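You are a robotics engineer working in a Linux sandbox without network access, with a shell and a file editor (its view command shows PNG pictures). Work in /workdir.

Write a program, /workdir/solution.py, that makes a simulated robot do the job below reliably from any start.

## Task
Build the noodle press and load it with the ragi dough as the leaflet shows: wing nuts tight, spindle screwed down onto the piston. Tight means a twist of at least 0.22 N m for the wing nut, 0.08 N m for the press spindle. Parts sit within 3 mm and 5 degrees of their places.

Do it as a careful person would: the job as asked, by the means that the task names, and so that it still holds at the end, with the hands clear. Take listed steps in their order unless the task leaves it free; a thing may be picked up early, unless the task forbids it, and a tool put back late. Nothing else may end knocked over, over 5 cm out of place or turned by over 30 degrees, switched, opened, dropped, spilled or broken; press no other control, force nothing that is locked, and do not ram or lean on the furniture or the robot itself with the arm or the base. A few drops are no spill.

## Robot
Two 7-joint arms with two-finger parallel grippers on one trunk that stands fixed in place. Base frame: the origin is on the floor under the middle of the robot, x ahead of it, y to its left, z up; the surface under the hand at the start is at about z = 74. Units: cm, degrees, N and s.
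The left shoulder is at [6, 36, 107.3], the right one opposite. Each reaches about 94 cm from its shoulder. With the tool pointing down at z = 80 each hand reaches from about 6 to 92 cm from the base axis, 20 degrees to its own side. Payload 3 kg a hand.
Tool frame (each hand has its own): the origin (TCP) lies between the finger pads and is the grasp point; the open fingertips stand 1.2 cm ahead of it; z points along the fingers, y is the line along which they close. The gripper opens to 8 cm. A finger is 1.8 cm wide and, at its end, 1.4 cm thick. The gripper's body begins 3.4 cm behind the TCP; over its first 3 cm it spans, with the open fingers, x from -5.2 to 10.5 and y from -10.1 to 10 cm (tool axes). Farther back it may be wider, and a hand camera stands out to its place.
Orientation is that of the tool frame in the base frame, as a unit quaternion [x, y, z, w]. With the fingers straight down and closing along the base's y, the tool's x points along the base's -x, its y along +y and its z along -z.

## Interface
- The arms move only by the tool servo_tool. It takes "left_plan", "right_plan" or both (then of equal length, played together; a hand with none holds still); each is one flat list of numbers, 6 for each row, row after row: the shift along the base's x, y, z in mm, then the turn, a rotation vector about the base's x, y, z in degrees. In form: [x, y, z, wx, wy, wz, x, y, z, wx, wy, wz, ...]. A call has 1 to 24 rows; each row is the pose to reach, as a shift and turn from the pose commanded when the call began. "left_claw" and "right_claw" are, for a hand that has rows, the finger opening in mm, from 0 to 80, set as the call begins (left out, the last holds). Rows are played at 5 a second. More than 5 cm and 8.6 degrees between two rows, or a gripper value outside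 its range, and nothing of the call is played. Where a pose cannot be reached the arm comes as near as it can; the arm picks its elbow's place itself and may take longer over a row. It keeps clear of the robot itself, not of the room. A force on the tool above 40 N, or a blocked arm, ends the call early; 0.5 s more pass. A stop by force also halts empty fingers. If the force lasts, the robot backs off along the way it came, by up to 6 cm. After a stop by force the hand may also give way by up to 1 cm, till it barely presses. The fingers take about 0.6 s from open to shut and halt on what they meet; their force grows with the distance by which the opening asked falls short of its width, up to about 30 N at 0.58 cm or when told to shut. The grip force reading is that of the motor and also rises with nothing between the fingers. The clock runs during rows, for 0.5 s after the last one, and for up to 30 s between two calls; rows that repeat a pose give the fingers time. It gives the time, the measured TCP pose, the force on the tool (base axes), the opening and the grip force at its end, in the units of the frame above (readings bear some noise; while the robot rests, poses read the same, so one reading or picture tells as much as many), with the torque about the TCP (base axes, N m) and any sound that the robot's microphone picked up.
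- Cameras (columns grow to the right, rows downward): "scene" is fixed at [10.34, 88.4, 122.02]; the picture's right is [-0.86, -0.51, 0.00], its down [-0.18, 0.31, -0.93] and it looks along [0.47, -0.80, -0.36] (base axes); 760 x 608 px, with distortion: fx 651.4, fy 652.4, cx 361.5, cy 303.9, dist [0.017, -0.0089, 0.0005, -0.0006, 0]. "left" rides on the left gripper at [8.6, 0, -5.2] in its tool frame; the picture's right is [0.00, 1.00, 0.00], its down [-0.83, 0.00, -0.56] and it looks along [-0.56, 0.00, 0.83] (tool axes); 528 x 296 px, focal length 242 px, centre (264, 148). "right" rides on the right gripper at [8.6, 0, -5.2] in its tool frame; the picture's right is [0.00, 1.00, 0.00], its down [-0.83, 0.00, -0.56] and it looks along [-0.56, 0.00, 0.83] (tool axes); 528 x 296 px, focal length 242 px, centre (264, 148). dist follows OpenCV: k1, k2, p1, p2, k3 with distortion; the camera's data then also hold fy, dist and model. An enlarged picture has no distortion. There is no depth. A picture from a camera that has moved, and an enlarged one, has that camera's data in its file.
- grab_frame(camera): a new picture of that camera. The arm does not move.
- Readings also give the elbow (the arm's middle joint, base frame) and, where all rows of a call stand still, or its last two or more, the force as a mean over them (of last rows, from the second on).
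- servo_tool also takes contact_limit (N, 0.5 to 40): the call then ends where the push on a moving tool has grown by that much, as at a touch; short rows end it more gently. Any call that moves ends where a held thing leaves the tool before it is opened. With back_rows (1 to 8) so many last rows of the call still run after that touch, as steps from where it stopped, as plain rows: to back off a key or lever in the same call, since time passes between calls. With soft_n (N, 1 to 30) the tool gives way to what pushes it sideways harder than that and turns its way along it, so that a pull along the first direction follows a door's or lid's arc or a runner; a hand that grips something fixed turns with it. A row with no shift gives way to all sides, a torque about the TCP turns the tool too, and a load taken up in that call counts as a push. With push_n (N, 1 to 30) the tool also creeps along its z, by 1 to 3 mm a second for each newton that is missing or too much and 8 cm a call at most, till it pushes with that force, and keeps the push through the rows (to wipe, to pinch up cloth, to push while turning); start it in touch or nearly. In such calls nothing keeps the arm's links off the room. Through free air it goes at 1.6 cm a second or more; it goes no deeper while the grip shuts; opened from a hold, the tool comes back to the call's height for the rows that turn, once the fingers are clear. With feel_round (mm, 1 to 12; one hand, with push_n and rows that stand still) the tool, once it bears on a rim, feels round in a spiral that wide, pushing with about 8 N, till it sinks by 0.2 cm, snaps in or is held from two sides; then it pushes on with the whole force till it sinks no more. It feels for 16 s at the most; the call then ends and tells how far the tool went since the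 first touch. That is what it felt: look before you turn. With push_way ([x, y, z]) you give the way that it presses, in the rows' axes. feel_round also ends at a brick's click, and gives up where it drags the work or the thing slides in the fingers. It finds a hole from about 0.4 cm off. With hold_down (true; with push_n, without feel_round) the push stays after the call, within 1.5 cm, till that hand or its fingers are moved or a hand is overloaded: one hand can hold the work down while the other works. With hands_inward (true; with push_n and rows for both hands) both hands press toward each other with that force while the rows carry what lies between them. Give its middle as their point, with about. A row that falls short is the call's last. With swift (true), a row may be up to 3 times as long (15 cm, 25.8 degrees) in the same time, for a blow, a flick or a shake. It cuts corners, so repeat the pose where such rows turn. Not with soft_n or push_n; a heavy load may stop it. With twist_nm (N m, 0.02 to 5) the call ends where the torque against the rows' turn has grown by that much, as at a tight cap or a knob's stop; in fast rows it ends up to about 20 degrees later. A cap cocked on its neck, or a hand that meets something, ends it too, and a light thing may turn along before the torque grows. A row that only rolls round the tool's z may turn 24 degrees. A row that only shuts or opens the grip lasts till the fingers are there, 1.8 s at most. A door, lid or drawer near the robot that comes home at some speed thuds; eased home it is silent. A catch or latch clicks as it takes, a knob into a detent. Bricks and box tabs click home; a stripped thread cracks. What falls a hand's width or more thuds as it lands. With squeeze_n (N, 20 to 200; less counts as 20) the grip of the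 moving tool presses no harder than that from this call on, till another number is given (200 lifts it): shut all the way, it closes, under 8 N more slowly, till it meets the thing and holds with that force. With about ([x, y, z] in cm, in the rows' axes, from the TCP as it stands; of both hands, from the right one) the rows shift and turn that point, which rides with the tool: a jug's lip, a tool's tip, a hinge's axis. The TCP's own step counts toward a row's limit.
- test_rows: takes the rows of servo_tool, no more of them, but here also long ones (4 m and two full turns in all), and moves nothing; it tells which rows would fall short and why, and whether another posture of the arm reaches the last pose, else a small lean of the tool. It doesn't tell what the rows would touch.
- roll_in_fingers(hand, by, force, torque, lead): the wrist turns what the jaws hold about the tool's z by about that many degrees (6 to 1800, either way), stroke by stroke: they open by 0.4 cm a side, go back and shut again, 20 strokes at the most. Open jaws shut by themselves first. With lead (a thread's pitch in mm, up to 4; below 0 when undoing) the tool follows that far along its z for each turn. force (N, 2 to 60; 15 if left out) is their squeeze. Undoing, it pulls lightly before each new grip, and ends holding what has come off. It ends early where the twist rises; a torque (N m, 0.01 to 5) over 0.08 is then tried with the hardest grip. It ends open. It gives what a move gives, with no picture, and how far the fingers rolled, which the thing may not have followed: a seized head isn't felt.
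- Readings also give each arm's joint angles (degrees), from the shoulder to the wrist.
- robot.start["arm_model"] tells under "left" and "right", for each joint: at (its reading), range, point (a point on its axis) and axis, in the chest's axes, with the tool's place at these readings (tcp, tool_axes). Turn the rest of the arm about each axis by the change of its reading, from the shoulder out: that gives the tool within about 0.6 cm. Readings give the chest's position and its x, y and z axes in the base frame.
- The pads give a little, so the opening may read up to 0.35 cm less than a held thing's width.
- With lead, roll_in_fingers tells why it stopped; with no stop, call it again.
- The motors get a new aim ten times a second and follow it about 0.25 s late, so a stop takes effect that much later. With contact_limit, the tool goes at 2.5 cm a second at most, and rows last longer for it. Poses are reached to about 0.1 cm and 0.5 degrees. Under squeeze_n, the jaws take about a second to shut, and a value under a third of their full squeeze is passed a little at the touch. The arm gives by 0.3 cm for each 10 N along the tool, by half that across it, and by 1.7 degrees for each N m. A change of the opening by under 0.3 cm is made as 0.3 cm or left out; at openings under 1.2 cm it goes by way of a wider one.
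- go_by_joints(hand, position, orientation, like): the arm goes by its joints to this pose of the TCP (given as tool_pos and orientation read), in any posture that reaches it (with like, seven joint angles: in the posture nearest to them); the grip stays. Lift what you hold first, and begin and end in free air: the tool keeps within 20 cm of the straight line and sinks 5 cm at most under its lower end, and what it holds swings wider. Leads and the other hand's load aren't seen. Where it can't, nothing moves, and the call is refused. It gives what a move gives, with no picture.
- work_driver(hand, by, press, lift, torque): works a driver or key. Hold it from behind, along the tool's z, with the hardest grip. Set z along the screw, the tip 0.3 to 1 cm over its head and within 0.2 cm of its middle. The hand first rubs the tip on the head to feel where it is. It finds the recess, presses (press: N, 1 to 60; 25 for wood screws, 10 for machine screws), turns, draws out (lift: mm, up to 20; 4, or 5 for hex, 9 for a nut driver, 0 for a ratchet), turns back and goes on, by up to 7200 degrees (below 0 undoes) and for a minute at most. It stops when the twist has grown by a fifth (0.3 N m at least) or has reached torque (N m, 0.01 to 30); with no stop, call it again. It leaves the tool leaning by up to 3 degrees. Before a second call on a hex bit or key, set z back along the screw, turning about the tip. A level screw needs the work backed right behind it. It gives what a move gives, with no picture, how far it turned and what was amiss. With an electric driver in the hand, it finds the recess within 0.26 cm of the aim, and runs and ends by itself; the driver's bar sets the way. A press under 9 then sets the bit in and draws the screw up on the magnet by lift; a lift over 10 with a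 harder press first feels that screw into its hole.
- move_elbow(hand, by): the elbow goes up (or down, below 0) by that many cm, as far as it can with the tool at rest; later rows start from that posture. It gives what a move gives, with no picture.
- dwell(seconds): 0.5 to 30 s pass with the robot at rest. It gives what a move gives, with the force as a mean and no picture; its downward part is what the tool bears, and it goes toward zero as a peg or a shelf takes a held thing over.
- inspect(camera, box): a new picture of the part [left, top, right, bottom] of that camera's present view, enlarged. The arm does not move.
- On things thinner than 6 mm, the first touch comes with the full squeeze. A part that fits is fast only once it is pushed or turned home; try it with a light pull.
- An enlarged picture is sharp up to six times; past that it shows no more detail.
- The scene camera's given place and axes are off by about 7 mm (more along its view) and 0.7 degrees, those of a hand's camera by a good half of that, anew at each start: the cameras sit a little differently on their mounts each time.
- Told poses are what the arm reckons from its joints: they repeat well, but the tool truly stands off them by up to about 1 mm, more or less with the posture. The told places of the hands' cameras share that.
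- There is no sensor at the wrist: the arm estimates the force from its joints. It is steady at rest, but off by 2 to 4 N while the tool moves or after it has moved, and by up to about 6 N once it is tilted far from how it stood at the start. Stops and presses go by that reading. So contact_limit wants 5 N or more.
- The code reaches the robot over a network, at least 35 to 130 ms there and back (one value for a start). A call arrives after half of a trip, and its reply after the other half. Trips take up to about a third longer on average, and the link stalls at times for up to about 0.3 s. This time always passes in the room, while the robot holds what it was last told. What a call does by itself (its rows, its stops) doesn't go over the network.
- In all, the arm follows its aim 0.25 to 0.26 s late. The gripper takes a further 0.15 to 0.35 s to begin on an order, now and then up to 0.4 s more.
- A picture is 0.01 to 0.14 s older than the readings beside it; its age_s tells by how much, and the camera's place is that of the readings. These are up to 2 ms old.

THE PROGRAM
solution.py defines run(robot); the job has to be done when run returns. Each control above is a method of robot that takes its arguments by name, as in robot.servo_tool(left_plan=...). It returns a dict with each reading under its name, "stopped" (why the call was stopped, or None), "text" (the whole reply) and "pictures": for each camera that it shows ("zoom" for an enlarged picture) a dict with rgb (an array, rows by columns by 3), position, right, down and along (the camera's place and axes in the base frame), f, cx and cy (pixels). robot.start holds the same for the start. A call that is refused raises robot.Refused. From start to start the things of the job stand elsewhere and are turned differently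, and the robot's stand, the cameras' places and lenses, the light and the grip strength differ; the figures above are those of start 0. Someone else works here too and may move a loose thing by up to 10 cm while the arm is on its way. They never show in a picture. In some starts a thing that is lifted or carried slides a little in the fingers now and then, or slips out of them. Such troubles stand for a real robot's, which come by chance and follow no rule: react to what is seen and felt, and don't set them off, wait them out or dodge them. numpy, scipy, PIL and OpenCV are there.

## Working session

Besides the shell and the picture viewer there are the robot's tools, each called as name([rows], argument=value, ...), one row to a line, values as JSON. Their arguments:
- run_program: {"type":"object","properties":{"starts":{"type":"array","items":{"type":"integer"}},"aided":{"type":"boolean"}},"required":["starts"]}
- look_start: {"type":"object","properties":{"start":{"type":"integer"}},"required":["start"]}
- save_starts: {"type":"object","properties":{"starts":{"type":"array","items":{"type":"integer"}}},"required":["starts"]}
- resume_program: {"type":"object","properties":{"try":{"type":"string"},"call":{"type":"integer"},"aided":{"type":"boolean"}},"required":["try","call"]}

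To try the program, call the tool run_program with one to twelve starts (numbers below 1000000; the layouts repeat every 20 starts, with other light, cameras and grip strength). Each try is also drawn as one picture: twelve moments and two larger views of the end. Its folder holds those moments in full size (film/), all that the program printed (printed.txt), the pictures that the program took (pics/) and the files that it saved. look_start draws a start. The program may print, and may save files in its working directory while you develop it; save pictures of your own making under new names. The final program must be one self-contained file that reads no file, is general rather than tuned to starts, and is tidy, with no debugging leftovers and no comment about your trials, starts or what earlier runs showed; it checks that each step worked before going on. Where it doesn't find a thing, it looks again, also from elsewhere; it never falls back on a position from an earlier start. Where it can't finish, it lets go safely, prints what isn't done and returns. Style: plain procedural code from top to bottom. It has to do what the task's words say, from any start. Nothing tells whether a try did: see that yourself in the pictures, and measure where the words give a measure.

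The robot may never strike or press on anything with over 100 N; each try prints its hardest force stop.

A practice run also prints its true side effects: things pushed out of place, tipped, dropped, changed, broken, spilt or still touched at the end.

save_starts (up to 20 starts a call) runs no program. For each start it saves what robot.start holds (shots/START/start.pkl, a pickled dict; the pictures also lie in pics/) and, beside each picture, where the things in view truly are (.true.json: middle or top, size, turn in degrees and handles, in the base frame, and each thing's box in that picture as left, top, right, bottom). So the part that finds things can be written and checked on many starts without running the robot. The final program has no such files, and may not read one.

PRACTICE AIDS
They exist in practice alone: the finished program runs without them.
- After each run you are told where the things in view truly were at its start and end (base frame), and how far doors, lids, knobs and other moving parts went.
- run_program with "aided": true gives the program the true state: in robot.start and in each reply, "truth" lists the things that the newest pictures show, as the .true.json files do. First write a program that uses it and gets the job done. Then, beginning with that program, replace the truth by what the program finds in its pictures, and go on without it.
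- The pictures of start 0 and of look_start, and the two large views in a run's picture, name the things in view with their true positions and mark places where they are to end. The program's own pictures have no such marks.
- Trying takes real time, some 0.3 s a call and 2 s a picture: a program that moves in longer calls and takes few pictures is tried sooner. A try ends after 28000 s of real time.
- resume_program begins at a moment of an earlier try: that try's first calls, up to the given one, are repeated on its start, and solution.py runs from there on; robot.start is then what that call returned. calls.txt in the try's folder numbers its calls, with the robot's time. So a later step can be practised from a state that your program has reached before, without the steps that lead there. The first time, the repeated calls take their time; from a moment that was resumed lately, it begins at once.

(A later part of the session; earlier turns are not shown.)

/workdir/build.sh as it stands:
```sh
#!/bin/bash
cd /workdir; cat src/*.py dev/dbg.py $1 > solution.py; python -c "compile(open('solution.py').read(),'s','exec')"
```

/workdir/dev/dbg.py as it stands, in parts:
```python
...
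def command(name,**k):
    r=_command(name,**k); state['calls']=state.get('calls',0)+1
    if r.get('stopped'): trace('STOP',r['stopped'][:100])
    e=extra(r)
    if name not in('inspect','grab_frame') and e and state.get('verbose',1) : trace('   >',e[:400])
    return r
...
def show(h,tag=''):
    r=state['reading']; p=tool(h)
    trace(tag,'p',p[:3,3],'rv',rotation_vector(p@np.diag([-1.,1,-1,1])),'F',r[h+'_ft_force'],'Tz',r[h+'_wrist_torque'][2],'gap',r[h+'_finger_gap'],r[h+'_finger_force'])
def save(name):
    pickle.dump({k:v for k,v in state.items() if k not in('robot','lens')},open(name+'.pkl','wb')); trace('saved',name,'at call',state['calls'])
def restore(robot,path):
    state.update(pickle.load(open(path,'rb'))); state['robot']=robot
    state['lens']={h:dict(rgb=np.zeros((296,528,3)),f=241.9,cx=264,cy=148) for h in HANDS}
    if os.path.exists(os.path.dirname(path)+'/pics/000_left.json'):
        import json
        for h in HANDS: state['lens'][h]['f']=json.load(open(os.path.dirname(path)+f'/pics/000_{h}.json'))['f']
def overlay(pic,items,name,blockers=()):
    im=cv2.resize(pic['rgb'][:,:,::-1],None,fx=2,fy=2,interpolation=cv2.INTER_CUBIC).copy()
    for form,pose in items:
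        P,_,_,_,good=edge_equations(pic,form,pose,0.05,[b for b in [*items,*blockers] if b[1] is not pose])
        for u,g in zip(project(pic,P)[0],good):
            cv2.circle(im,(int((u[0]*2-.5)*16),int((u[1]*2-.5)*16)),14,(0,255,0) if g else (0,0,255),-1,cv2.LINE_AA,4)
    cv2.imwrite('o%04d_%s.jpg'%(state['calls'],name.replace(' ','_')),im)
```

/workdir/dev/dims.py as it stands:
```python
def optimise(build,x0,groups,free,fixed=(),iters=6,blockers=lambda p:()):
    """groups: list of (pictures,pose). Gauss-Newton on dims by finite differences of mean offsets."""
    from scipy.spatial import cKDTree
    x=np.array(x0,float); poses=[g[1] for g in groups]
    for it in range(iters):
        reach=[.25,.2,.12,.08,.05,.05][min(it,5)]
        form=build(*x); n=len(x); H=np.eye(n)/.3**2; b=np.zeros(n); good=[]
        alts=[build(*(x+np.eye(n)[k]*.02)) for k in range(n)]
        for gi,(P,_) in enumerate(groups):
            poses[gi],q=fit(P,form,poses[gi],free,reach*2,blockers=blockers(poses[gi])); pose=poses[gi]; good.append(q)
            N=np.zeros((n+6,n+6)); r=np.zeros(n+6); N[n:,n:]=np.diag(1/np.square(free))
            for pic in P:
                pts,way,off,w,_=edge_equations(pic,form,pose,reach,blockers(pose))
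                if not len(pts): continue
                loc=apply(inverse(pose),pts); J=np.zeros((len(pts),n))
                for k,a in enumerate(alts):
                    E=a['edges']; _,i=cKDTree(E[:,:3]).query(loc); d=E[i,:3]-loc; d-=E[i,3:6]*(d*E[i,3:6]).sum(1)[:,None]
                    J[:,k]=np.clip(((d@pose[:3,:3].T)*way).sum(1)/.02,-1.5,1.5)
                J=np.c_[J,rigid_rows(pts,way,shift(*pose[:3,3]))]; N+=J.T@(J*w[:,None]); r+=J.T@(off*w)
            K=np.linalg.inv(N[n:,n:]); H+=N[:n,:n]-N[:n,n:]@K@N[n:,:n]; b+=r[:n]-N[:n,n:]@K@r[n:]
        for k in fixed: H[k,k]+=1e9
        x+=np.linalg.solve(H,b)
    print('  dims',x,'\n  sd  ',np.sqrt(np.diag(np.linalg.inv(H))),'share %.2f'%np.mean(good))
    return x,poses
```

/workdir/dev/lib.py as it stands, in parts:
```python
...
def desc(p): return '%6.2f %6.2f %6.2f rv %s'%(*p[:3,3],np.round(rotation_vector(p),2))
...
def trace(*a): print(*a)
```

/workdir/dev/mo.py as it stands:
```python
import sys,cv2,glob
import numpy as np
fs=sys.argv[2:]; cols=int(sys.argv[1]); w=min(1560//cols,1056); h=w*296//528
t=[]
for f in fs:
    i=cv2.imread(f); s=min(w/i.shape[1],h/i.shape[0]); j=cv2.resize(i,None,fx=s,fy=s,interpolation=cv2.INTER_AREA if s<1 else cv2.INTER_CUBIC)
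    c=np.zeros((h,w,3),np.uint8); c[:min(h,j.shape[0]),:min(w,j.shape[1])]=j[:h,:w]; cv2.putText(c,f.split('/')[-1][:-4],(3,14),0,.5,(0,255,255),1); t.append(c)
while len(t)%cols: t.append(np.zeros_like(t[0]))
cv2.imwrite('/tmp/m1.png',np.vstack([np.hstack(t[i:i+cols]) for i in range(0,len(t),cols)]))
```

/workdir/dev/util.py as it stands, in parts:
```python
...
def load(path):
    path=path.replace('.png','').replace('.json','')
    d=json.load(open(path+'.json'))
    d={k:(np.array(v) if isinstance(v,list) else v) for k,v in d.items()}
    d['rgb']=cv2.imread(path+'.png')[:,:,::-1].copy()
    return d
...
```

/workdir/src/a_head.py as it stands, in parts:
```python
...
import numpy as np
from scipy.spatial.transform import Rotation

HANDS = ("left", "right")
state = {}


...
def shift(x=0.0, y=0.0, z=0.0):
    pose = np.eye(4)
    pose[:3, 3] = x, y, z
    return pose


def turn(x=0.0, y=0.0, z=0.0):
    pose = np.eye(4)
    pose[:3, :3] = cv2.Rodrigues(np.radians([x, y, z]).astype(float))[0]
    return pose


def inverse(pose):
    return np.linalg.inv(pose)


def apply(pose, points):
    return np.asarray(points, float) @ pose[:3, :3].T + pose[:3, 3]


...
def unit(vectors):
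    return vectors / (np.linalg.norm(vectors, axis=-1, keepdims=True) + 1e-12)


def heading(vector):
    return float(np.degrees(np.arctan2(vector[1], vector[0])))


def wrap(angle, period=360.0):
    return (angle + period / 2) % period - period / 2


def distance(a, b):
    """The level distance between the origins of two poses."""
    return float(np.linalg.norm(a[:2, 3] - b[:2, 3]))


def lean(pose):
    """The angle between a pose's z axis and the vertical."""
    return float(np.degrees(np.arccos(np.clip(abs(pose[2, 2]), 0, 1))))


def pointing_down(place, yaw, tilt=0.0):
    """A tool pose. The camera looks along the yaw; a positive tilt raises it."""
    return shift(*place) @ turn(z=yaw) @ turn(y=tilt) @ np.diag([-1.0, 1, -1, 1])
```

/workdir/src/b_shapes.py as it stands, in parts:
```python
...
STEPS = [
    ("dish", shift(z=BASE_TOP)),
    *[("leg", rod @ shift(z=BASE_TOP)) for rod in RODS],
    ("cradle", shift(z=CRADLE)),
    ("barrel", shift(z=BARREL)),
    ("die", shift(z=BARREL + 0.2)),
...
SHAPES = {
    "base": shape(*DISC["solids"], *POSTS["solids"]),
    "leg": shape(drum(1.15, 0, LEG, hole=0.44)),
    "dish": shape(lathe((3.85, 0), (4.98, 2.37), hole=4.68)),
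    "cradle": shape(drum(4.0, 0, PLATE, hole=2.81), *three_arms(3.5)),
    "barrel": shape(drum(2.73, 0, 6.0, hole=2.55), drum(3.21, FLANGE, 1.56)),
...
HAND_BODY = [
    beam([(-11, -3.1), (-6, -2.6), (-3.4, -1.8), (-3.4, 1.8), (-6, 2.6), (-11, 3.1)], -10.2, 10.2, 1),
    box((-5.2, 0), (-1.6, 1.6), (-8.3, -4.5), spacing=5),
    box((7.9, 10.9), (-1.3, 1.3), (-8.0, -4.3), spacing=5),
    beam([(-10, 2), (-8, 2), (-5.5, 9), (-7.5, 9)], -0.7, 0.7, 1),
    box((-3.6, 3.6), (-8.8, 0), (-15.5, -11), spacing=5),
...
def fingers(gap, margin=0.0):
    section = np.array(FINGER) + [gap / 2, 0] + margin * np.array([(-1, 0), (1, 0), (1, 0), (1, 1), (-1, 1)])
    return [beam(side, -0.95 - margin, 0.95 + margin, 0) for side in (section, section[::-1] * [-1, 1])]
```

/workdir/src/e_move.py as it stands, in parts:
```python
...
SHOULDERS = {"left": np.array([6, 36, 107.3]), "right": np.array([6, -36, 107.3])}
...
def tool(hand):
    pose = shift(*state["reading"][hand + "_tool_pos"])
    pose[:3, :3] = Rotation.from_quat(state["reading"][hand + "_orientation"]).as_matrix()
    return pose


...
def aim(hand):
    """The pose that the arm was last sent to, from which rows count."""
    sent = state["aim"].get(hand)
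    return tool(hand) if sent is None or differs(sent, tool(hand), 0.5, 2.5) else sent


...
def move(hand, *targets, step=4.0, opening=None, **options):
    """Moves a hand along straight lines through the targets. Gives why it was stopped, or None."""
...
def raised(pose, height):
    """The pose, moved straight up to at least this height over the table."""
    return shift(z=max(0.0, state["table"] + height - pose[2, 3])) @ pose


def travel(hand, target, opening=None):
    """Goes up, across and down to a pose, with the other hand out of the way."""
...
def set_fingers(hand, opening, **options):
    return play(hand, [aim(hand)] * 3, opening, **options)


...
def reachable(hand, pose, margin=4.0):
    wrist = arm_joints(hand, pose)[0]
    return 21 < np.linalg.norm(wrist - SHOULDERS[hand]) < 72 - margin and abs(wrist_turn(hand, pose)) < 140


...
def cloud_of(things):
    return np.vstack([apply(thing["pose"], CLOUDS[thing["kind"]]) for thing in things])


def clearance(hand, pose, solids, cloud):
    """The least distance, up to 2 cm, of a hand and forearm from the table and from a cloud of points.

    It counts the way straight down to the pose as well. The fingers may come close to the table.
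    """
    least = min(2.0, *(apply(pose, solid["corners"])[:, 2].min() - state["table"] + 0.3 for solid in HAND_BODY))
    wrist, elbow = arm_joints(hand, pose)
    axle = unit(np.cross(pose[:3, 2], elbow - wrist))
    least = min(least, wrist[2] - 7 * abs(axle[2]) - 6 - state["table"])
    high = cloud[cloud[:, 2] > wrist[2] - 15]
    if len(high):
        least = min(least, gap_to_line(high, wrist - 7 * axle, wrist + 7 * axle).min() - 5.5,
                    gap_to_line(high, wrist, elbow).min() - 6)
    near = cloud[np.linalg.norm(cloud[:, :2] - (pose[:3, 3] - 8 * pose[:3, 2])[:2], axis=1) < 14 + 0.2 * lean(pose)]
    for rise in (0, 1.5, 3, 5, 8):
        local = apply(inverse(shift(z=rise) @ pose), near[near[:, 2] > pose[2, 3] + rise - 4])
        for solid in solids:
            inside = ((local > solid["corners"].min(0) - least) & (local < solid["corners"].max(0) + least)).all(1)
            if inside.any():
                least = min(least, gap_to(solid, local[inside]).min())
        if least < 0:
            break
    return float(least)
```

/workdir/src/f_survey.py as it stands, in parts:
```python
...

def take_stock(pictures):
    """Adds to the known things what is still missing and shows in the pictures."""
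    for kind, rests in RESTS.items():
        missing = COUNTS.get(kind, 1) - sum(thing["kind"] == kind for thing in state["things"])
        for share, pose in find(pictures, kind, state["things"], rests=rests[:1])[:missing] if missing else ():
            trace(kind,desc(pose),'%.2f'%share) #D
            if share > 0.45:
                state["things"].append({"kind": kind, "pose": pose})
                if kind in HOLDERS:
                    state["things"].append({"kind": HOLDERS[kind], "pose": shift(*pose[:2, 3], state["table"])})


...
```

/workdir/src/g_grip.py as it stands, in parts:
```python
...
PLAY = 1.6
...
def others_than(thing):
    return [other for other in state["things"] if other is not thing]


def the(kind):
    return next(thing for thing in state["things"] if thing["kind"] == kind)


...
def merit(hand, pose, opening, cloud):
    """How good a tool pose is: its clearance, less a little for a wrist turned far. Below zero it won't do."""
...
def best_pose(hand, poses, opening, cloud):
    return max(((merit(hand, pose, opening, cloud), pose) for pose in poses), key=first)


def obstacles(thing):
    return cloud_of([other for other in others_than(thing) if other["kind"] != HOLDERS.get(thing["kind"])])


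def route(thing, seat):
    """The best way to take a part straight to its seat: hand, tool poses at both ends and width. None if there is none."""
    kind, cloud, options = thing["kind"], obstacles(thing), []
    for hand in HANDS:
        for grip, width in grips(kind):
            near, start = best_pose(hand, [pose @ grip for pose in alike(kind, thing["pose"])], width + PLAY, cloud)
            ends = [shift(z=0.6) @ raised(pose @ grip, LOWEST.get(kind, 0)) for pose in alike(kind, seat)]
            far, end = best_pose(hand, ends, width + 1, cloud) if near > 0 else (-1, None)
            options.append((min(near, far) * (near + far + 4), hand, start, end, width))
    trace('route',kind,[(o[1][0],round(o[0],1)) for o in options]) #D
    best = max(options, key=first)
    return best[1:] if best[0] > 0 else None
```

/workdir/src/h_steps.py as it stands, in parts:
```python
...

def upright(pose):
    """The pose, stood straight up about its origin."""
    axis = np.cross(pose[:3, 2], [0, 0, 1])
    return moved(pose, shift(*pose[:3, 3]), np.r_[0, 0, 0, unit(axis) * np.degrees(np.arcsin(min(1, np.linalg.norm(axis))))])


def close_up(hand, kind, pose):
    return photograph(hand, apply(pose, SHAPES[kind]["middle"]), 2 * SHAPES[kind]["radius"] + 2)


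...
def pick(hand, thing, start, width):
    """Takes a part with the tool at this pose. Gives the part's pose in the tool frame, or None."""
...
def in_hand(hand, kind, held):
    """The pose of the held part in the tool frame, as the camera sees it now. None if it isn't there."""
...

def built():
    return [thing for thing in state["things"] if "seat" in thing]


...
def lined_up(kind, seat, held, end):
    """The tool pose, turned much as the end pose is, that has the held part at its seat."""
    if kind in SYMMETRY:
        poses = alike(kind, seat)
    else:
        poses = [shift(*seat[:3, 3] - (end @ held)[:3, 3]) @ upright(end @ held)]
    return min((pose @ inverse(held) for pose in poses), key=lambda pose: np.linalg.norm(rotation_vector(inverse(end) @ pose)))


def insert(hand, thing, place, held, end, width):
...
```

View /tmp/m1.png

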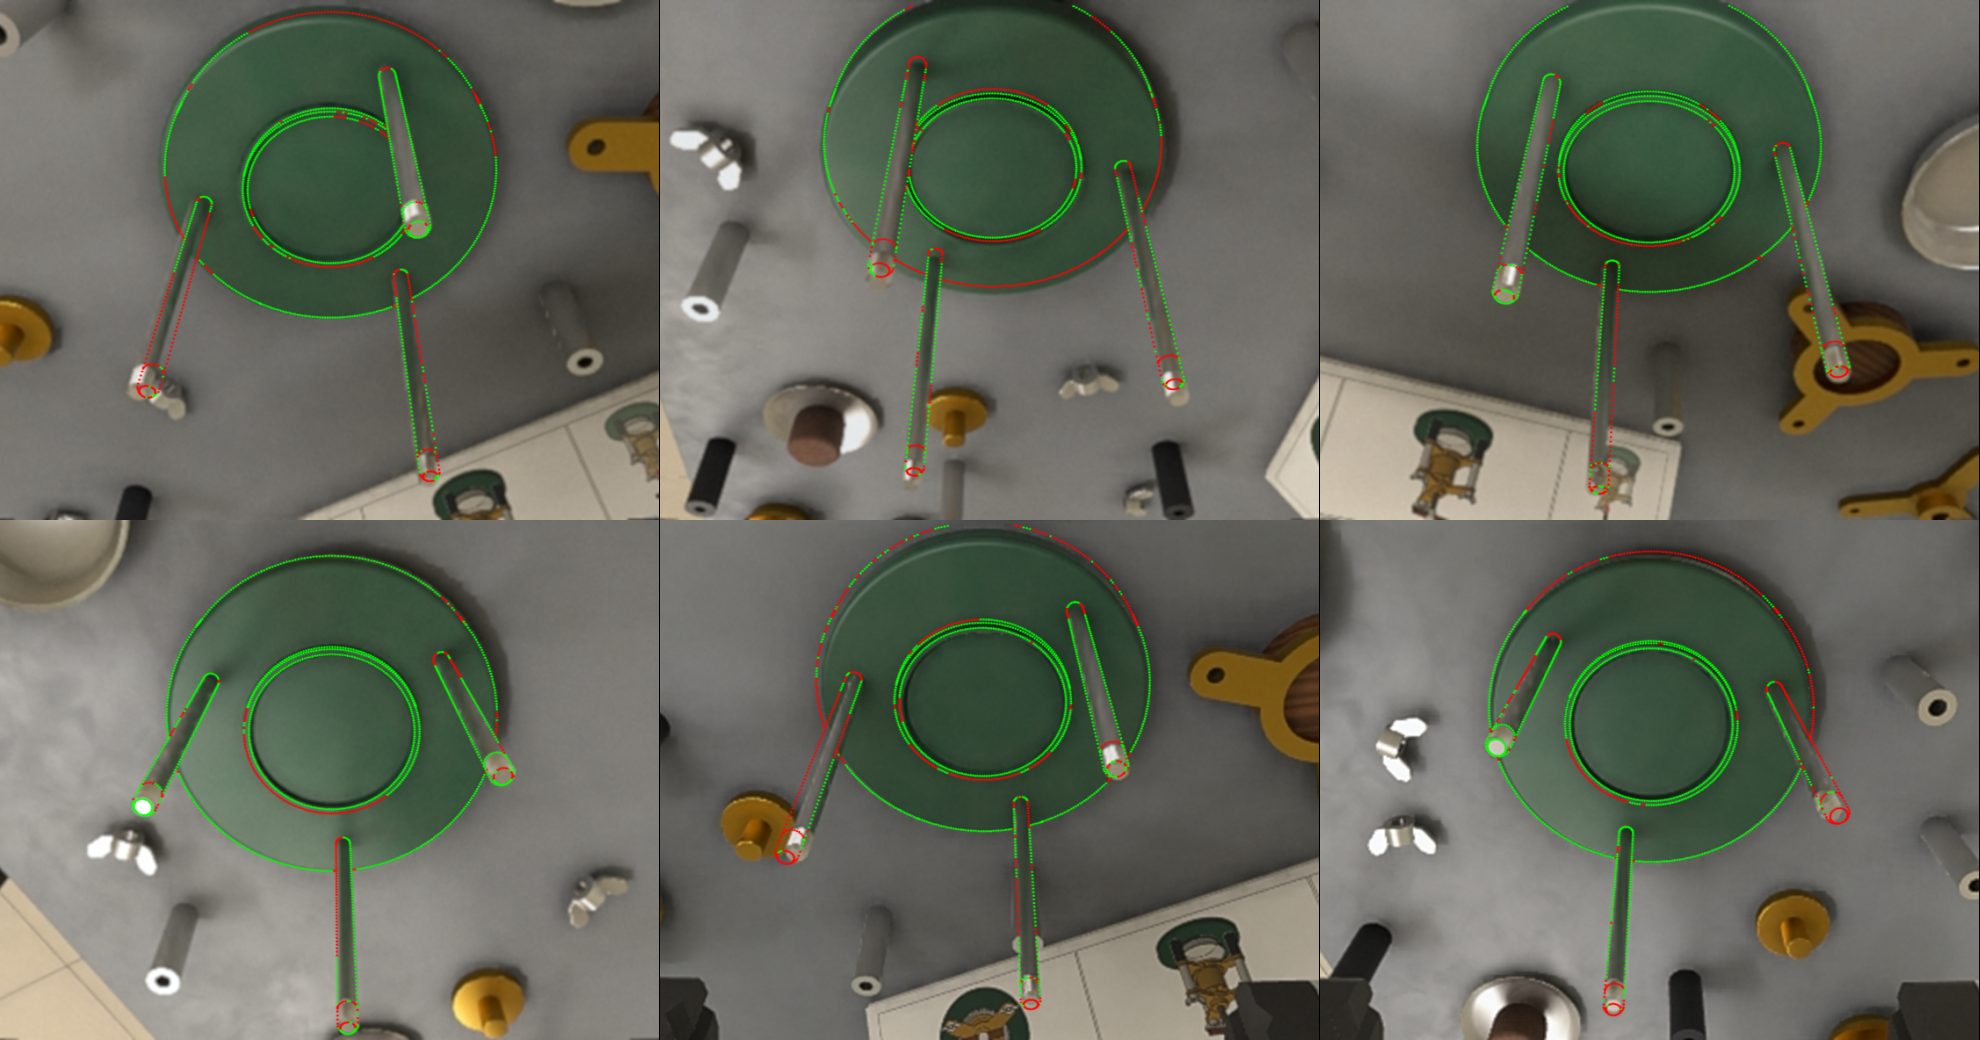

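```bash
cd /workdir; cat >> src/g_grip.py <<'E'
# For parts that lie on their side: the height on their axis at which they are taken, their width there,
# and how far from upright they may be let go.
SIDEWAYS = {"leg": (4.5, 2.3, 0), "sleeve": (5.2, 1.8, 0), "wing nut": (1.55, 4.14, 26)}


def holds(thing):
    """Ways to take a part and set it down again: a cost, the tool pose, the width, and how far to tip it on the way."""
    kind, pose = thing["kind"], thing["pose"]
    if lean(pose) < 30:
        return [(abs(tilt) / 40, shift(z=abs(tilt) / 90) @ same @ grip @ turn(y=tilt), width, 0)
                for grip, width in grips(kind) for same in alike(kind, pose) for tilt in (0, -14, 14, -26, 26)]
    height, width, spare = SIDEWAYS[kind]
    ways = []
    for same in [pose] if spare else [pose, pose @ shift(z=2 * SHAPES[kind]["middle"][2]) @ turn(x=180)]:
        for side, tilts in ((1, (-23, -13, 0)), (-1, (46, 37, 0))):
            for tilt in tilts:
                start = pointing_down(apply(same, [0, 0, height]), heading(-side * same[:3, 2]), tilt)
                start = raised(start @ shift(z=-0.3), 0.15 + 1.2 * np.cos(np.radians(tilt)) + 0.95 * np.sin(np.radians(abs(tilt))))
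                ways += [(short / 100, start, width, side * (90 - short)) for short in (0, 10, 18, 26) if short <= spare]
                ways.append((2, start, width, 0))
    if kind == "wing nut":
        ways += [(2.5 + abs(wrap(yaw - 90, 180)) / 50, raised(pointing_down(apply(pose, [0, 0, 0.9]), heading(pose[:3, 2]) + yaw), 1.4), 3.4, 0)
                 for yaw in (90, -90, 60, 120, -60, -120)]
    return ways


def free_spots(thing, cloud):
    """Places among the things on the table, the roomiest first, where both hands reach if they can."""
    low, high = state["room"]
    spots = np.array([(x, y) for x in np.arange(low[0], high[0], 1.5) for y in np.arange(low[1], high[1], 1.5)])
    room = cKDTree(cloud[:, :2]).query(spots)[0] - SHAPES[thing["kind"]]["radius"]
    far = np.max([np.linalg.norm(spots - SHOULDERS[hand][:2], axis=1) for hand in HANDS], axis=0)
    chosen = []
    for i in np.argsort(0.25 * np.maximum(far, 70) - np.minimum(room, 9)):
        if room[i] > 1.5 and all(np.linalg.norm(spots[i] - spot) > 5 for spot in chosen):
            chosen.append(spots[i])
    return chosen[:25]


def rested(kind, pose, spot):
    """The pose, shifted to touch the table with its middle over a spot."""
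    corners = apply(pose, np.vstack([solid["corners"] for solid in SHAPES[kind]["solids"]]))
    return shift(*(spot - apply(pose, SHAPES[kind]["middle"])[:2]), state["table"] - corners[:, 2].min()) @ pose


def relay(thing, seat):
    """A way to set a part down, upright if it can be, where it is easier to take: hand, tool poses and width."""
    kind, cloud = thing["kind"], obstacles(thing)
    around = cloud_of(others_than(thing))
    spots = free_spots(thing, around)
    ways = sorted(((cost + (hand != state["working"]) / 100, hand, start, width, tip) for cost, start, width, tip in holds(thing)
                   for hand in HANDS if reachable(hand, start)), key=first)
    merits = [merit(hand, start, width + PLAY, cloud) for _, hand, start, width, _ in ways[:120]]
    ranked = sorted(((way[0] - min(good, 0.5), *way[1:]) for good, way in zip(merits, ways) if good > 0), key=first)
    for cost, hand, start, width, tip in ranked[:16]:
        held = inverse(start) @ thing["pose"]
        for spot in spots:
            parts = [rested(kind, turn(z=yaw) @ start @ turn(y=tip) @ held, spot) for yaw in range(0, 360, 20)]
            if not tip and lean(thing["pose"]) > 30:
                parts = [part for part in parts if abs(wrap(heading(part[:3, 2]) - 180)) < 30]
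            good, end = best_pose(hand, [part @ inverse(held) for part in parts], width + PLAY, around)
            if good > 0.1 and (lean(end @ held) > 30 or route({**thing, "pose": aligned(end @ held, UP)}, seat, around)):
                trace('relay',kind,hand,'cost %.2f tip %d spot'%(cost,tip),spot,'good %.2f'%good) #D
                return hand, start, end, width
    return None


E
python - <<'E'
s=open('/workdir/src/g_grip.py').read()
s=s.replace('''def route(thing, seat):''','''def route(thing, seat, cloud):''').replace('''    kind, cloud, options = thing["kind"], obstacles(thing), []''','''    kind, options = thing["kind"], []''')
s=s.replace("    trace('route',kind,[(o[1][0],round(o[0],1)) for o in options]) #D\n","")
s=s.replace("options.append((min(near, far) * (near + far + 4), hand, start, end, width))","options.append((min(near, far) * (near + far + 4), hand, start, end, width))")
open('/workdir/src/g_grip.py','w').write(s)
s=open('/workdir/src/a_head.py').read()
s=s.replace("from scipy.spatial.transform","from scipy.spatial import cKDTree\nfrom scipy.spatial.transform").replace('state = {}\n','UP = np.array([0.0, 0, 1])\nstate = {}\n')
s=s.replace('''def pointing_down''','''def aligned(pose, axis):
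    """The pose, turned about its origin the shortest way until its z axis, or the opposite, is this one."""
    axis = axis * np.sign(pose[:3, 2] @ axis)
    across = np.cross(pose[:3, 2], axis)
    angle = np.degrees(np.arcsin(min(1.0, np.linalg.norm(across))))
    return shift(*pose[:3, 3]) @ turn(*unit(across) * angle) @ shift(*-pose[:3, 3]) @ pose


def pointing_down''')
open('/workdir/src/a_head.py','w').write(s)
s=open('/workdir/src/h_steps.py').read()
i=s.index('def upright'); j=s.index('def close_up'); s=s[:i]+s[j:]
s=s.replace("@ upright(end @ held)]","@ aligned(end @ held, seat[:3, 2])]")
s=s.replace('''def built():''','''def set_down(hand, thing, held, end, width):
    """Sets the held part on the table, much as the end pose has it. Says whether it did."""
    kind, planned = thing["kind"], end @ held
    travel(hand, shift(z=3) @ end)
    held = in_hand(hand, kind, held)
    goal = lined_up(kind, planned, held, end)
    move(hand, shift(z=0.6) @ goal, step=1.5)
    touched = move(hand, shift(z=-0.7) @ goal, step=0.15, contact_limit=6)
    show(hand,'put %.2f'%(tool(hand)[2,3]-goal[2,3])) #D
    if not touched:
        return False
    pose = tool(hand) @ held
    if lean(pose) < 40:
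        pose = aligned(pose, UP)
        pose = pose if pose[2, 2] > 0 else pose @ shift(z=2 * SHAPES[kind]["middle"][2]) @ turn(x=180)
    thing["pose"] = rested(kind, pose, apply(pose, SHAPES[kind]["middle"])[:2])
    set_fingers(hand, width + PLAY)
    move(hand, shift(z=4) @ aim(hand), step=2)
    return True


def built():''')
open('/workdir/src/h_steps.py','w').write(s)
s=open('/workdir/src/f_survey.py').read()
s=s.replace("""    take_stock(pictures)
""","""    take_stock(pictures)
    places = np.array([thing["pose"][:2, 3] for thing in state["things"]])
    state["room"] = places.min(0) + 2, places.max(0) - 2
""")
open('/workdir/src/f_survey.py','w').write(s)
E
cat > dev/x2.py <<'E'
def fetch(kind,seat):
    thing=min((t for t in state['things'] if t['kind']==kind and 'seat' not in t),key=lambda t:distance(t['pose'],seat))
    for _ in range(3):
        r=route(thing,seat,obstacles(thing)) if lean(thing['pose'])<30 else None
        if r: break
        hand,start,end,width=relay(thing,seat)
        held=pick(hand,thing,start,width)
        if held is None or not set_down(hand,thing,held,end,width): raise SystemExit
    return thing,r
def steps(a,b):
    for i in range(a,b):
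        kind,place=STEPS[i]
        seat=the('base')['pose']@place
        trace('=====',i,kind)
        thing,(hand,start,end,width)=fetch(kind,seat)
        held=pick(hand,thing,start,width)
        if held is None or not insert(hand,thing,place,held,end,width): trace('FAILED'); return
        save('s%02d'%i)
def run(robot):
    restore(robot,'/workdir/runs/011_start7/s04.pkl')
    state['room']=np.array([45,-22.]),np.array([83,51.])
    steps(5,9)
E
cat > dev/t10.py <<'E'
exec(open('/workdir/dev/lib.py').read())
state.update(pickle.load(open('/workdir/runs/011_start7/s04.pkl','rb'))); state['room']=np.array([45,-22.]),np.array([83,51.])
for t in state['things']:
    if 'seat' in t or t['kind'] not in dict(STEPS): continue
    t0=time.time(); seat=the('base')['pose']@dict(STEPS)[t['kind']]
    r=route(t,seat,obstacles(t)) if lean(t['pose'])<30 else None
    print(t['kind'],t['pose'][:3,3],t['pose'][2,:3],r and r[0],'%.1f'%(time.time()-t0))
    if not r:
        r=relay(t,seat); print('   ',r and (r[0],desc(r[1]),desc(r[2])),'%.1f'%(time.time()-t0))
E
OMP_NUM_THREADS=1 python dev/t10.py; ./build.sh dev/x2.py
```

```text
head plate [78.247 53.646 73.976] [0.    0.002 1.   ] left 0.1
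spindle [60.074 49.527 73.803] [-0.001  0.     1.   ] left 0.0
barrel [ 72.107 -12.587  74.038] [-0. -0.  1.] None 0.0
relay barrel right cost -0.49 tip 0 spot [ 45.  -14.5] good 1.48
    ('right', ' 72.11 -12.59  79.64 rv [  -2.77 -179.97    0.02]', ' 45.00 -14.50  79.60 rv [  58.96 -170.07    0.03]') 0.6
dough [49.697 -2.653 74.555] [ 0.001 -0.     1.   ] left 0.2
piston [69.639 -0.437 74.035] [-0.002  0.001  1.   ] left 0.3
die [ 52.106 -22.691  74.003] [-0. -0.  1.] left 0.2
sleeve [79.761  3.153 73.92 ] [-0.    -0.002  1.   ] None 0.0
relay sleeve left cost -0.15 tip 0 spot [45.  30.5] good 1.50
    ('left', ' 79.76   3.16  79.58 rv [170.21 -41.93  20.91]', ' 45.00  30.50  79.66 rv [ -11.12 -165.62   -1.54]') 0.3
sleeve [79.278 13.823 74.014] [-0. -0.  1.] None 0.0
    None 0.2
sleeve [ 78.845 -21.926  74.047] [-0.001 -0.001  1.   ] right 0.1
wing nut [50.823 19.562 74.88 ] [ 0.028  1.    -0.005] None 0.0
relay wing nut left cost 2.00 tip 0 spot [45. 26.] good 1.38
    ('left', ' 51.50  18.96  75.40 rv [  73.73 -164.21   -0.  ]', ' 45.19  26.06  75.41 rv [-105.34 -145.96    0.  ]') 0.3
wing nut [ 58.606 -11.246  74.954] [ 0.02   1.    -0.007] None 0.0
relay wing nut left cost -0.40 tip 80 spot [45.  30.5] good 0.15
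    ('left', ' 58.76  -9.59  75.63 rv [120.34 109.56 -24.48]', ' 45.57  30.55  75.92 rv [   4.97 -122.92    2.7 ]') 5.6
wing nut [49.168 14.467 74.906] [ 0.034  0.999 -0.002] None 0.0
relay wing nut right cost -0.39 tip 80 spot [45.  30.5] good 0.14
    ('right', ' 48.69  12.87  75.63 rv [-95.7  128.73  19.47]', ' 44.39  30.57  75.92 rv [155.15  -9.14  84.24]') 10.6
```

```bash
cd /workdir; python - <<'E'
s=open('/workdir/src/e_move.py').read()
s=s.replace('''    high = cloud[cloud[:, 2] > wrist[2] - 15]
''','''    if least < 0.15:
        return float(least)
    high = cloud[cloud[:, 2] > wrist[2] - 15]
''')
open('/workdir/src/e_move.py','w').write(s)
E
cat > dev/t11.py <<'E'
exec(open('/workdir/dev/lib.py').read())
state.update(pickle.load(open('/workdir/runs/011_start7/s04.pkl','rb')))
t=[t for t in state['things'] if t['kind']=='sleeve'][1]; c=obstacles(t)
print('yaw  ',' '.join('%4d'%y for y in range(-180,180,10)))
for tilt in (-26,-14,-7,0,7,14,26,40):
    print('%4d '%tilt,' '.join(('%4.1f' if reachable('left',p,1) else '%3.0f*')%clearance('left',p,HAND_BODY+fingers(3.4),c) for y in range(-180,180,10) for p in [pointing_down(t['pose'][:3,3]+[0,0,5.7],y,tilt)]))
E
OMP_NUM_THREADS=1 python dev/t11.py
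```

```text
yaw   -180 -170 -160 -150 -140 -130 -120 -110 -100  -90  -80  -70  -60  -50  -40  -30  -20  -10    0   10   20   30   40   50   60   70   80   90  100  110  120  130  140  150  160  170
 -26   -1*  -1*  -1*  -1*  -1*   0*  0.5  0.1 -1.0 -2.1 -2.7 -2.6 -2.0 -1.5 -1.1 -1.3 -1.4 -1.4 -1.3 -1.2 -1.5 -2.0 -2.6 -2.8 -2.1 -1.0   0*  -1*  -1*   0*   0*   0*   0*  -0*  -1*  -1*
 -14   -1*  -1*  -1*  -0*  0.4  1.0  0.4 -0.8 -2.0 -2.8 -2.3 -1.4 -0.7 -0.3 -0.2 -0.3 -0.7 -0.7 -0.6 -0.6 -0.1 -0.7 -1.4 -2.3 -2.8 -2.1  -1*   0*   1*   0*   0*   1*   1*   1*  -0*  -1*
  -7   0.2  0.3  0.4  0.5  0.6  0.8 -0.4 -1.6 -2.8 -2.4 -1.5 -0.6  0.2  0.5  1.0  0.5 -0.5 -0.5  0.5  0.5  1.1  0.3 -0.6 -1.4 -2.4 -2.8  -2*  -0*   1*   1*   1*   1*   1*   1*  0.5  0.5
   0   0.9  0.9  0.8  1.0  0.7 -0.4 -1.5 -2.6 -2.6 -1.5 -0.4  0.7  1.0  1.2  1.4  0.6 -0.5 -0.5  0.6  1.4  1.9  1.6  0.7 -0.4 -1.5 -2.6  -3*  -1*  -0*   1*   1*   1*   1*   1*  1.2  1.0
   7   0.3  1.0  0.6  0.2 -0.6 -1.4 -2.4 -2.8 -1.6 -0.4  0.7  0.7  0.7  0.9  1.3  0.2 -0.5 -0.6  0.1  1.3  2.0  2.0  1.6  0.8 -0.4 -1.6  -3*  -2*  -1*  -1*   0*   1*   1*   0*  0.5  0.5
  14  -0.2 -0.1 -0.3 -0.7 -1.4 -2.3 -2.8 -2.1 -0.9  0.3  0.5   0*   0*   1*   1*   0*  -1*  -1*   0*   1*   2*   2*  1.9  1.5  0.4 -0.8  -2*  -3*  -2*  -1*  -1*  -0*  -0*  -0* -0.4 -0.4
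  26  -1.3 -1.2 -1.5 -2.0 -2.6 -2.8 -2.1 -1.0  0.1   1*   0*   0*   0*   0*   1*   0*  -1*  -1*   0*   1*   2*   2*   1*   1*  0.5  0.1  -1*  -2*  -3*  -3*  -2*  -2*  -1*  -1* -1.4 -1.4
  40  -3.4 -2.3 -2.7 -2.8 -2.7 -2.1 -1.2 -0.7   0*   1*   0*  -0*  -0*  -0*  -0*  -0*  -0*   0*  -0*  -0*  -0*  -0*  -0*  -1*  -0* -0.3  -0*  -1*  -2*  -3*  -3*  -4*  -4*  -3* -3.9 -4.9
```

resume_program(try="011_start7", call=156)

```text
start 7: the program ran to its end; ended at 354 s after 90 calls; force stops 0; side effects: none; picture: runs/013_start7/film.png
truly, at the start (base frame, cm): press base middle [65.6, 15.7, 82.0], turned -91.0 degrees; steel noodle dish middle [47.3, 29.6, 75.2], turned 160.0 degrees; barrel cradle middle [72.5, 33.6, 75.8], turned -89.0 degrees; head plate middle [80.0, 53.3, 75.0], turned -100.0 degrees; press barrel middle [72.1, -12.6, 77.0], turned -139.0 degrees; noodle die middle [52.1, -22.8, 74.6], turned 100.0 degrees; ragi dough middle [49.8, -2.7, 75.9], turned -77.0 degrees; brass piston middle [69.8, -0.5, 75.6], turned -20.0 degrees; black press leg middle [43.2, 6.9, 76.7], turned -44.0 degrees; steel press sleeve middle [79.3, 13.8, 77.1], turned 37.0 degrees; black press leg middle [61.8, -24.6, 76.7], turned -165.0 degrees; steel press sleeve middle [78.9, -21.9, 77.1], turned -62.0 degrees; black press leg middle [61.6, -3.4, 76.7], turned 56.0 degrees; steel press sleeve middle [79.7, 3.2, 77.1], turned -42.0 degrees; wing nut middle [51.7, 18.8, 74.9], turned 47.0 degrees; wing nut middle [58.8, -10.2, 74.9], turned 175.0 degrees
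truly, at the end (base frame, cm): press base middle [65.6, 15.7, 82.0], turned -91.0 degrees; steel noodle dish middle [65.7, 15.8, 77.0], turned 172.0 degrees; barrel cradle middle [67.2, 15.7, 81.7], turned -91.0 degrees; head plate middle [80.0, 53.3, 75.0], turned -100.0 degrees; press barrel middle [65.6, 15.7, 83.9], turned -48.0 degrees; noodle die middle [65.5, 15.7, 81.8], turned 131.0 degrees; ragi dough middle [49.7, -2.6, 75.9], turned -72.0 degrees; brass piston middle [65.7, 15.7, 84.0], turned -16.0 degrees; black press leg middle [62.2, 21.6, 78.5], turned -27.0 degrees; steel press sleeve middle [79.3, 13.8, 77.1], turned 37.0 degrees; black press leg middle [62.1, 9.9, 78.5], turned -137.0 degrees; steel press sleeve middle [78.9, -21.9, 77.1], turned -62.0 degrees; black press leg middle [72.4, 15.6, 78.5], turned 91.0 degrees; steel press sleeve middle [79.7, 3.2, 77.1], turned -42.0 degrees; wing nut middle [51.7, 18.8, 74.9], turned 47.0 degrees; wing nut middle [58.8, -10.2, 74.9], turned 175.0 degrees
```

```bash
cd /workdir; cut -c1-170 runs/013_start7/trace.txt; cd runs/013_start7; rm /tmp/m1.png; python ../../dev/mo.py 3 ../011_start7/o0071* ../011_start7/o0150_press0.jpg *done*.jpg *held_d*.jpg *held_p*jpg
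```

```text
[156 230] ===== 5 barrel
[156 230] relay barrel right cost -0.49 tip 0 spot [ 45.  -14.5] good 1.48
[159 240] sight barrel  -0.02   0.09   0.06 rv [-0.02 -0.02 -0.04] 0.89
[161 242] sight barrel  -0.04   0.01   0.01 rv [-0.   -0.1   0.62] 0.96
[163 245] gripped p [ 72.06 -12.55  79.66] rv [ 0.23  0.   -1.95] F [1.6, 1.2, -0.3] Tz 0.1 gap 5.47 41.0
[164 245] held barrel   0.05   0.07  -0.05 rv [ 0.01 -0.1   0.05] 0.91
[167 251] held barrel  -0.03  -0.01  -0.03 rv [-0.   -0.12  0.11] 0.90
[169 254] STOP stopped in row 5 (right hand): the force on the tool changed by as much as was asked; the commanded 
[169 254] put 0.11 p [ 44.94 -14.57  79.68] rv [ 0.12  0.23 38.07] F [-0.3, 0.3, -3.4] Tz 0.17 gap 5.47 41.4
[175 268] sight barrel   0.06  -0.11   0.08 rv [-0.    0.03  1.82] 0.90
[177 270] sight barrel   0.02   0.05   0.03 rv [-0.06  0.01  0.31] 0.96
[179 273] gripped p [ 45.   -14.58  79.61] rv [  0.12  -0.24 -52.1 ] F [1.0, 1.2, 0.7] Tz 0.1 gap 5.47 41.4
[180 273] held barrel   0.02  -0.03  -0.02 rv [-0.01 -0.12 -0.1 ] 0.89
[182 279] hover p [65.57 15.66 89.12] rv [ 0.34 -0.11 -1.26] F [0.4, 1.7, -2.4] Tz 0.06 gap 5.47 41.2
[183 279] held barrel   0.00  -0.05  -0.04 rv [ 0.04  0.04 -0.07] 0.87
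[185 279] press   0.02  -0.01   0.00 rv [-0.    0.01  0.14] 0.86
[186 280] err [-0.04 -0.02  0.37] [ 0.11 -0.07 -0.62]
[187 283] in -0.82 p [65.61 15.71 86.79] rv [ 0.34 -0.11 -1.26] F [0.1, 2.7, -2.6] Tz 0.17 gap 5.47 41.0
[188 284] down 0.00 p [65.61 15.71 86.51] rv [ 0.34 -0.11 -1.26] F [-0.1, 0.9, -3.2] Tz 0.15 gap 5.47 41.1
[191 287] saved s05 at call 191
[191 287] ===== 6 die
[193 292] sight die   0.09  -0.10  -0.08 rv [-0.01  0.    0.65] 0.94
[195 294] sight die   0.03  -0.06  -0.01 rv [-0.02 -0.01  0.93] 0.99
[197 297] gripped p [ 52.15 -22.81  75.58] rv [  0.24  -0.35 -45.79] F [-0.2, 0.9, -0.5] Tz 0.08 gap 4.56 41.1
[198 297] held die  -0.02  -0.01  -0.02 rv [ 0.06 -0.1  -0.11] 0.96
[201 304] hover p [65.44 15.71 89.94] rv [  0.8   -0.34 -16.1 ] F [0.5, 2.3, -1.4] Tz 0.08 gap 4.56 41.1
[202 304] held die  -0.02  -0.03   0.06 rv [-0.02  0.14 -0.08] 0.92
[204 304] press   0.03  -0.01  -0.01 rv [-0.03  0.02  0.  ] 0.90
[205 305] err [-0.06 -0.04  0.37] [ 0.46 -0.12 -0.35]
[206 307] in -0.31 p [65.53 15.71 88.2 ] rv [  0.8   -0.34 -16.1 ] F [-0.1, 1.9, -0.3] Tz 0.2 gap 4.56 41.2
[207 308] down -0.04 p [65.53 15.71 88.2 ] rv [  0.8   -0.34 -16.1 ] F [0.0, 2.0, -0.3] Tz 0.2 gap 4.56 40.9
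[210 311] saved s06 at call 210
[210 311] ===== 7 dough
[212 315] sight dough   0.13  -0.05  -0.11 rv [-0.03  0.02  0.4 ] 0.96
[214 316] sight dough   0.02  -0.02  -0.15 rv [-0.03  0.03  0.51] 0.98
[216 320] STOP stopped in row 3 (left hand): the held thing left the tool; the commanded pose is now the measured o
[216 320] gripped p [49.68 -2.6  77.37] rv [  0.12  -0.23 -43.43] F [-0.7, 1.2, 1.9] Tz -0.01 gap 2.85 10.0
[217 320] held dough   0.07   0.32   0.16 rv [-1.77  0.07 -0.08] 0.59
[219 325] hover p [65.51 15.35 91.29] rv [ -1.72   0.23 -15.51] F [-0.3, 1.2, 0.2] Tz 0.1 gap 3.57 0.1
[220 325] held dough  -0.09  -0.03  -0.02 rv [ 0.26 -0.26  0.11] 0.16
[222 325] press   0.03  -0.00  -0.01 rv [-0.02  0.02  0.07] 0.89
[223 326] err [0.02 0.01 0.39] [ 0.2  -0.19  0.24]
[224 329] in -0.77 p [65.47 15.42 88.99] rv [ -1.15   0.23 -15.51] F [-0.4, 1.1, -0.1] Tz 0.15 gap 3.57 0.0
[225 330] down -0.01 p [65.52 15.41 88.23] rv [ -1.15   0.23 -15.51] F [-0.7, 1.2, -0.1] Tz 0.13 gap 3.57 0.1
[228 333] saved s07 at call 228
[228 333] ===== 8 piston
[230 336] sight piston   0.16   0.04  -0.07 rv [-0.01  0.02 -0.28] 0.96
[232 338] sight piston   0.08  -0.01  -0.04 rv [ 0.   -0.03  0.97] 0.97
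[234 341] gripped p [69.8  -0.42 76.95] rv [ -0.23   0.23 -19.7 ] F [0.5, 0.6, 0.2] Tz 0.13 gap 1.56 41.1
[235 341] held piston  -0.01  -0.02   0.04 rv [ 0.42 -0.24  0.11] 0.96
[237 346] hover p [65.51 15.74 91.35] rv [  0.23   0.46 -15.51] F [-0.8, 1.5, -2.8] Tz 0.16 gap 1.56 40.9
[238 346] held piston   0.01   0.02  -0.01 rv [0.31 0.6  0.24] 0.93
[240 346] press   0.03  -0.01  -0.05 rv [-0.02  0.02  0.04] 0.89
[241 348] err [ 0.   -0.04  0.42] [-0.02  0.29  0.24]
[242 350] in -0.84 p [65.63 15.68 88.96] rv [  0.34   0.   -15.51] F [0.0, 1.7, -1.5] Tz 0.19 gap 1.56 41.0
[243 351] down -0.04 p [65.64 15.69 88.2 ] rv [  0.34   0.   -15.51] F [-1.0, 1.7, -1.5] Tz 0.14 gap 1.56 41.3
[246 354] saved s08 at call 246
```

View /tmp/m1.png

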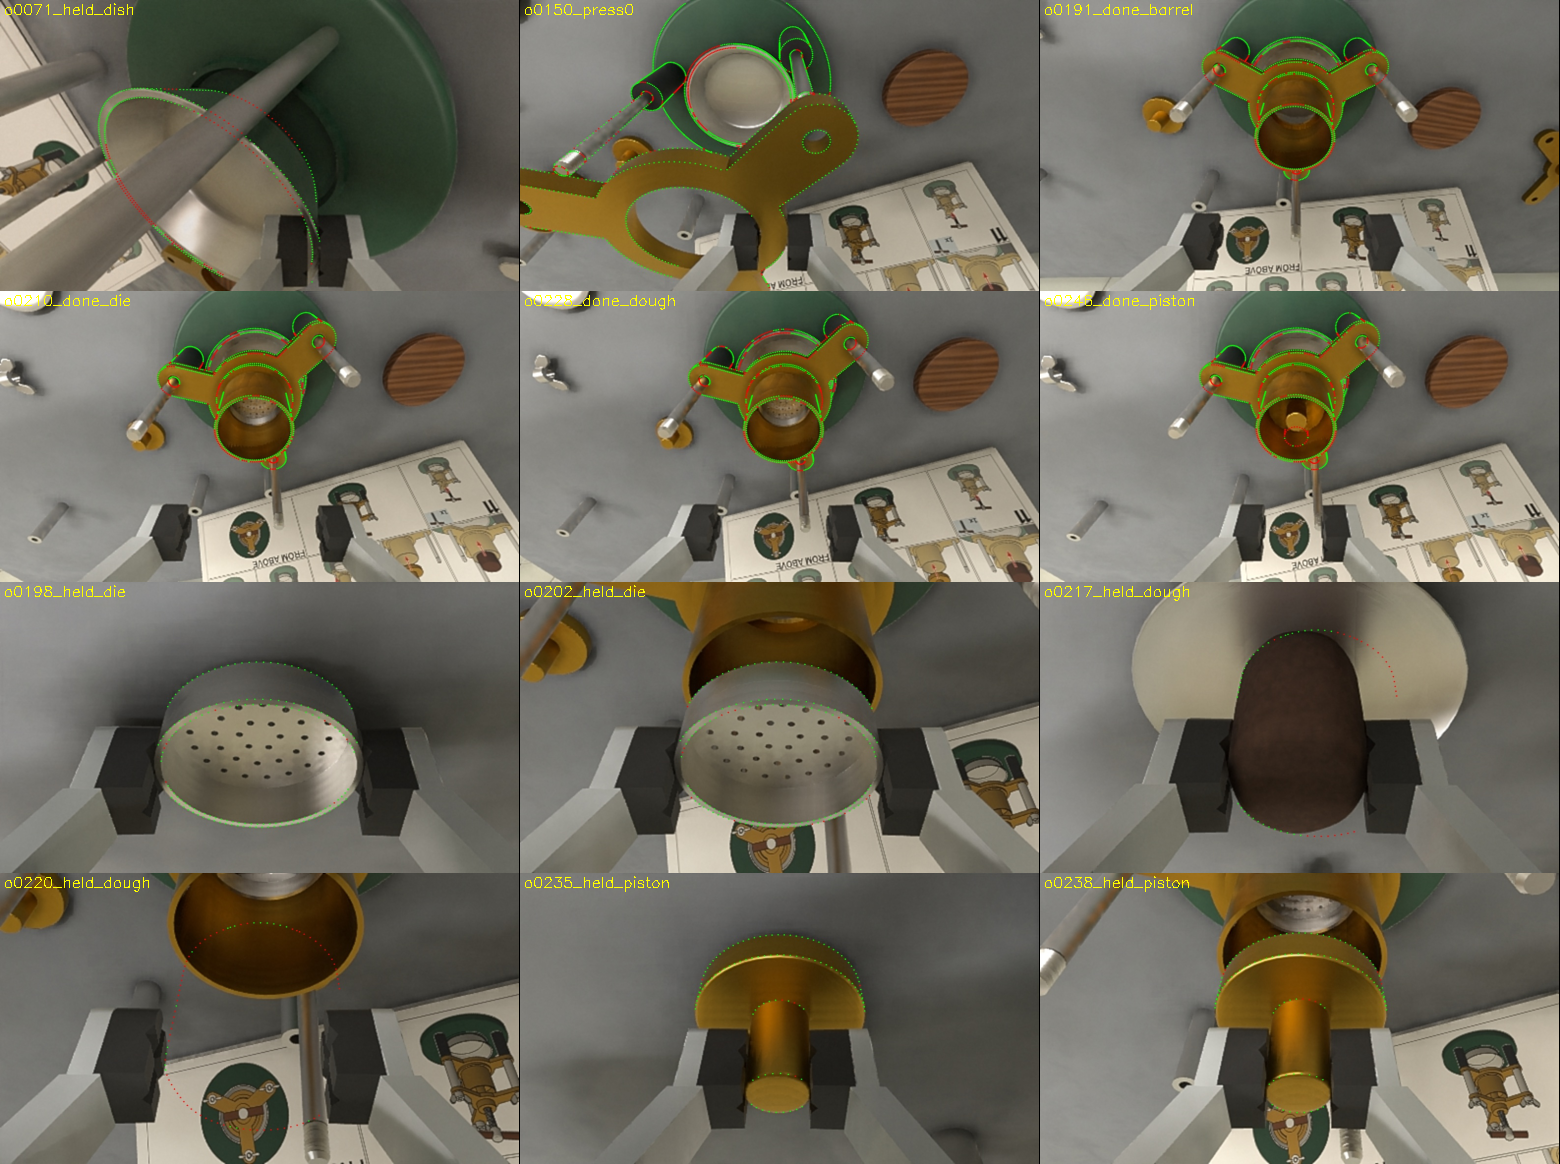

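```bash
cd /workdir; cat > dev/x3.py <<'E'
def run(robot):
    restore(robot,'/workdir/runs/013_start7/s06.pkl')
    state['reading']=robot.start; state['aim']={}; state['calls']=215
    h='left'; d=the('dough'); show(h,'start')
    def snap(tag):
        show(h,tag); overlay(close_up(h,'dough',d['pose']),[],tag)
    for o in (4.2,3.76):
        set_fingers(h,o); show(h,'ask %.2f'%o); command('dwell',seconds=1); snap('ask%.2f'%o)
    move(h,shift(z=1)@aim(h)); snap('lift'); move(h,shift(z=-1)@aim(h)); set_fingers(h,4.6); snap('open')
    for o in (3.66,3.56):
        set_fingers(h,o); show(h,'ask %.2f'%o); command('dwell',seconds=1); snap('ask%.2f'%o)
        move(h,shift(z=1)@aim(h)); snap('lift'); move(h,shift(z=-1)@aim(h)); set_fingers(h,4.6); snap('open')
E
./build.sh dev/x3.py
```

```text
(no output)
```

resume_program(try="013_start7", call=215)

```text
start 7: the program ran to its end; ended at 341 s after 27 calls; force stops 0; side effects: none; picture: runs/014_start7/film.png
truly, at the start (base frame, cm): press base middle [65.6, 15.7, 82.0], turned -91.0 degrees; steel noodle dish middle [47.3, 29.6, 75.2], turned 160.0 degrees; barrel cradle middle [72.5, 33.6, 75.8], turned -89.0 degrees; head plate middle [80.0, 53.3, 75.0], turned -100.0 degrees; press barrel middle [72.1, -12.6, 77.0], turned -139.0 degrees; noodle die middle [52.1, -22.8, 74.6], turned 100.0 degrees; ragi dough middle [49.8, -2.7, 75.9], turned -77.0 degrees; brass piston middle [69.8, -0.5, 75.6], turned -20.0 degrees; black press leg middle [43.2, 6.9, 76.7], turned -44.0 degrees; steel press sleeve middle [79.3, 13.8, 77.1], turned 37.0 degrees; black press leg middle [61.8, -24.6, 76.7], turned -165.0 degrees; steel press sleeve middle [78.9, -21.9, 77.1], turned -62.0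 degrees; black press leg middle [61.6, -3.4, 76.7], turned 56.0 degrees; steel press sleeve middle [79.7, 3.2, 77.1], turned -42.0 degrees; wing nut middle [51.7, 18.8, 74.9], turned 47.0 degrees; wing nut middle [58.8, -10.2, 74.9], turned 175.0 degrees
truly, at the end (base frame, cm): press base middle [65.6, 15.7, 82.0], turned -91.0 degrees; steel noodle dish middle [65.7, 15.8, 77.0], turned 172.0 degrees; barrel cradle middle [67.2, 15.7, 81.7], turned -91.0 degrees; head plate middle [80.0, 53.3, 75.0], turned -100.0 degrees; press barrel middle [65.6, 15.7, 83.9], turned -48.0 degrees; ragi dough middle [49.7, -2.7, 75.9], turned -75.0 degrees; brass piston middle [69.8, -0.5, 75.6], turned -20.0 degrees; black press leg middle [62.2, 21.6, 78.5], turned -27.0 degrees; steel press sleeve middle [79.3, 13.8, 77.1], turned 37.0 degrees; black press leg middle [62.1, 9.9, 78.5], turned -137.0 degrees; steel press sleeve middle [78.9, -21.9, 77.1], turned -62.0 degrees; black press leg middle [72.4, 15.6, 78.5], turned 91.0 degrees; steel press sleeve middle [79.7, 3.2, 77.1], turned -42.0 degrees; wing nut middle [58.8, -10.2, 74.9], turned 175.0 degrees; press spindle middle [59.8, 49.6, 79.0], turned -84.0 degrees; steel saucer middle [49.8, -2.7, 74.5], turned -77.0 degrees
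```

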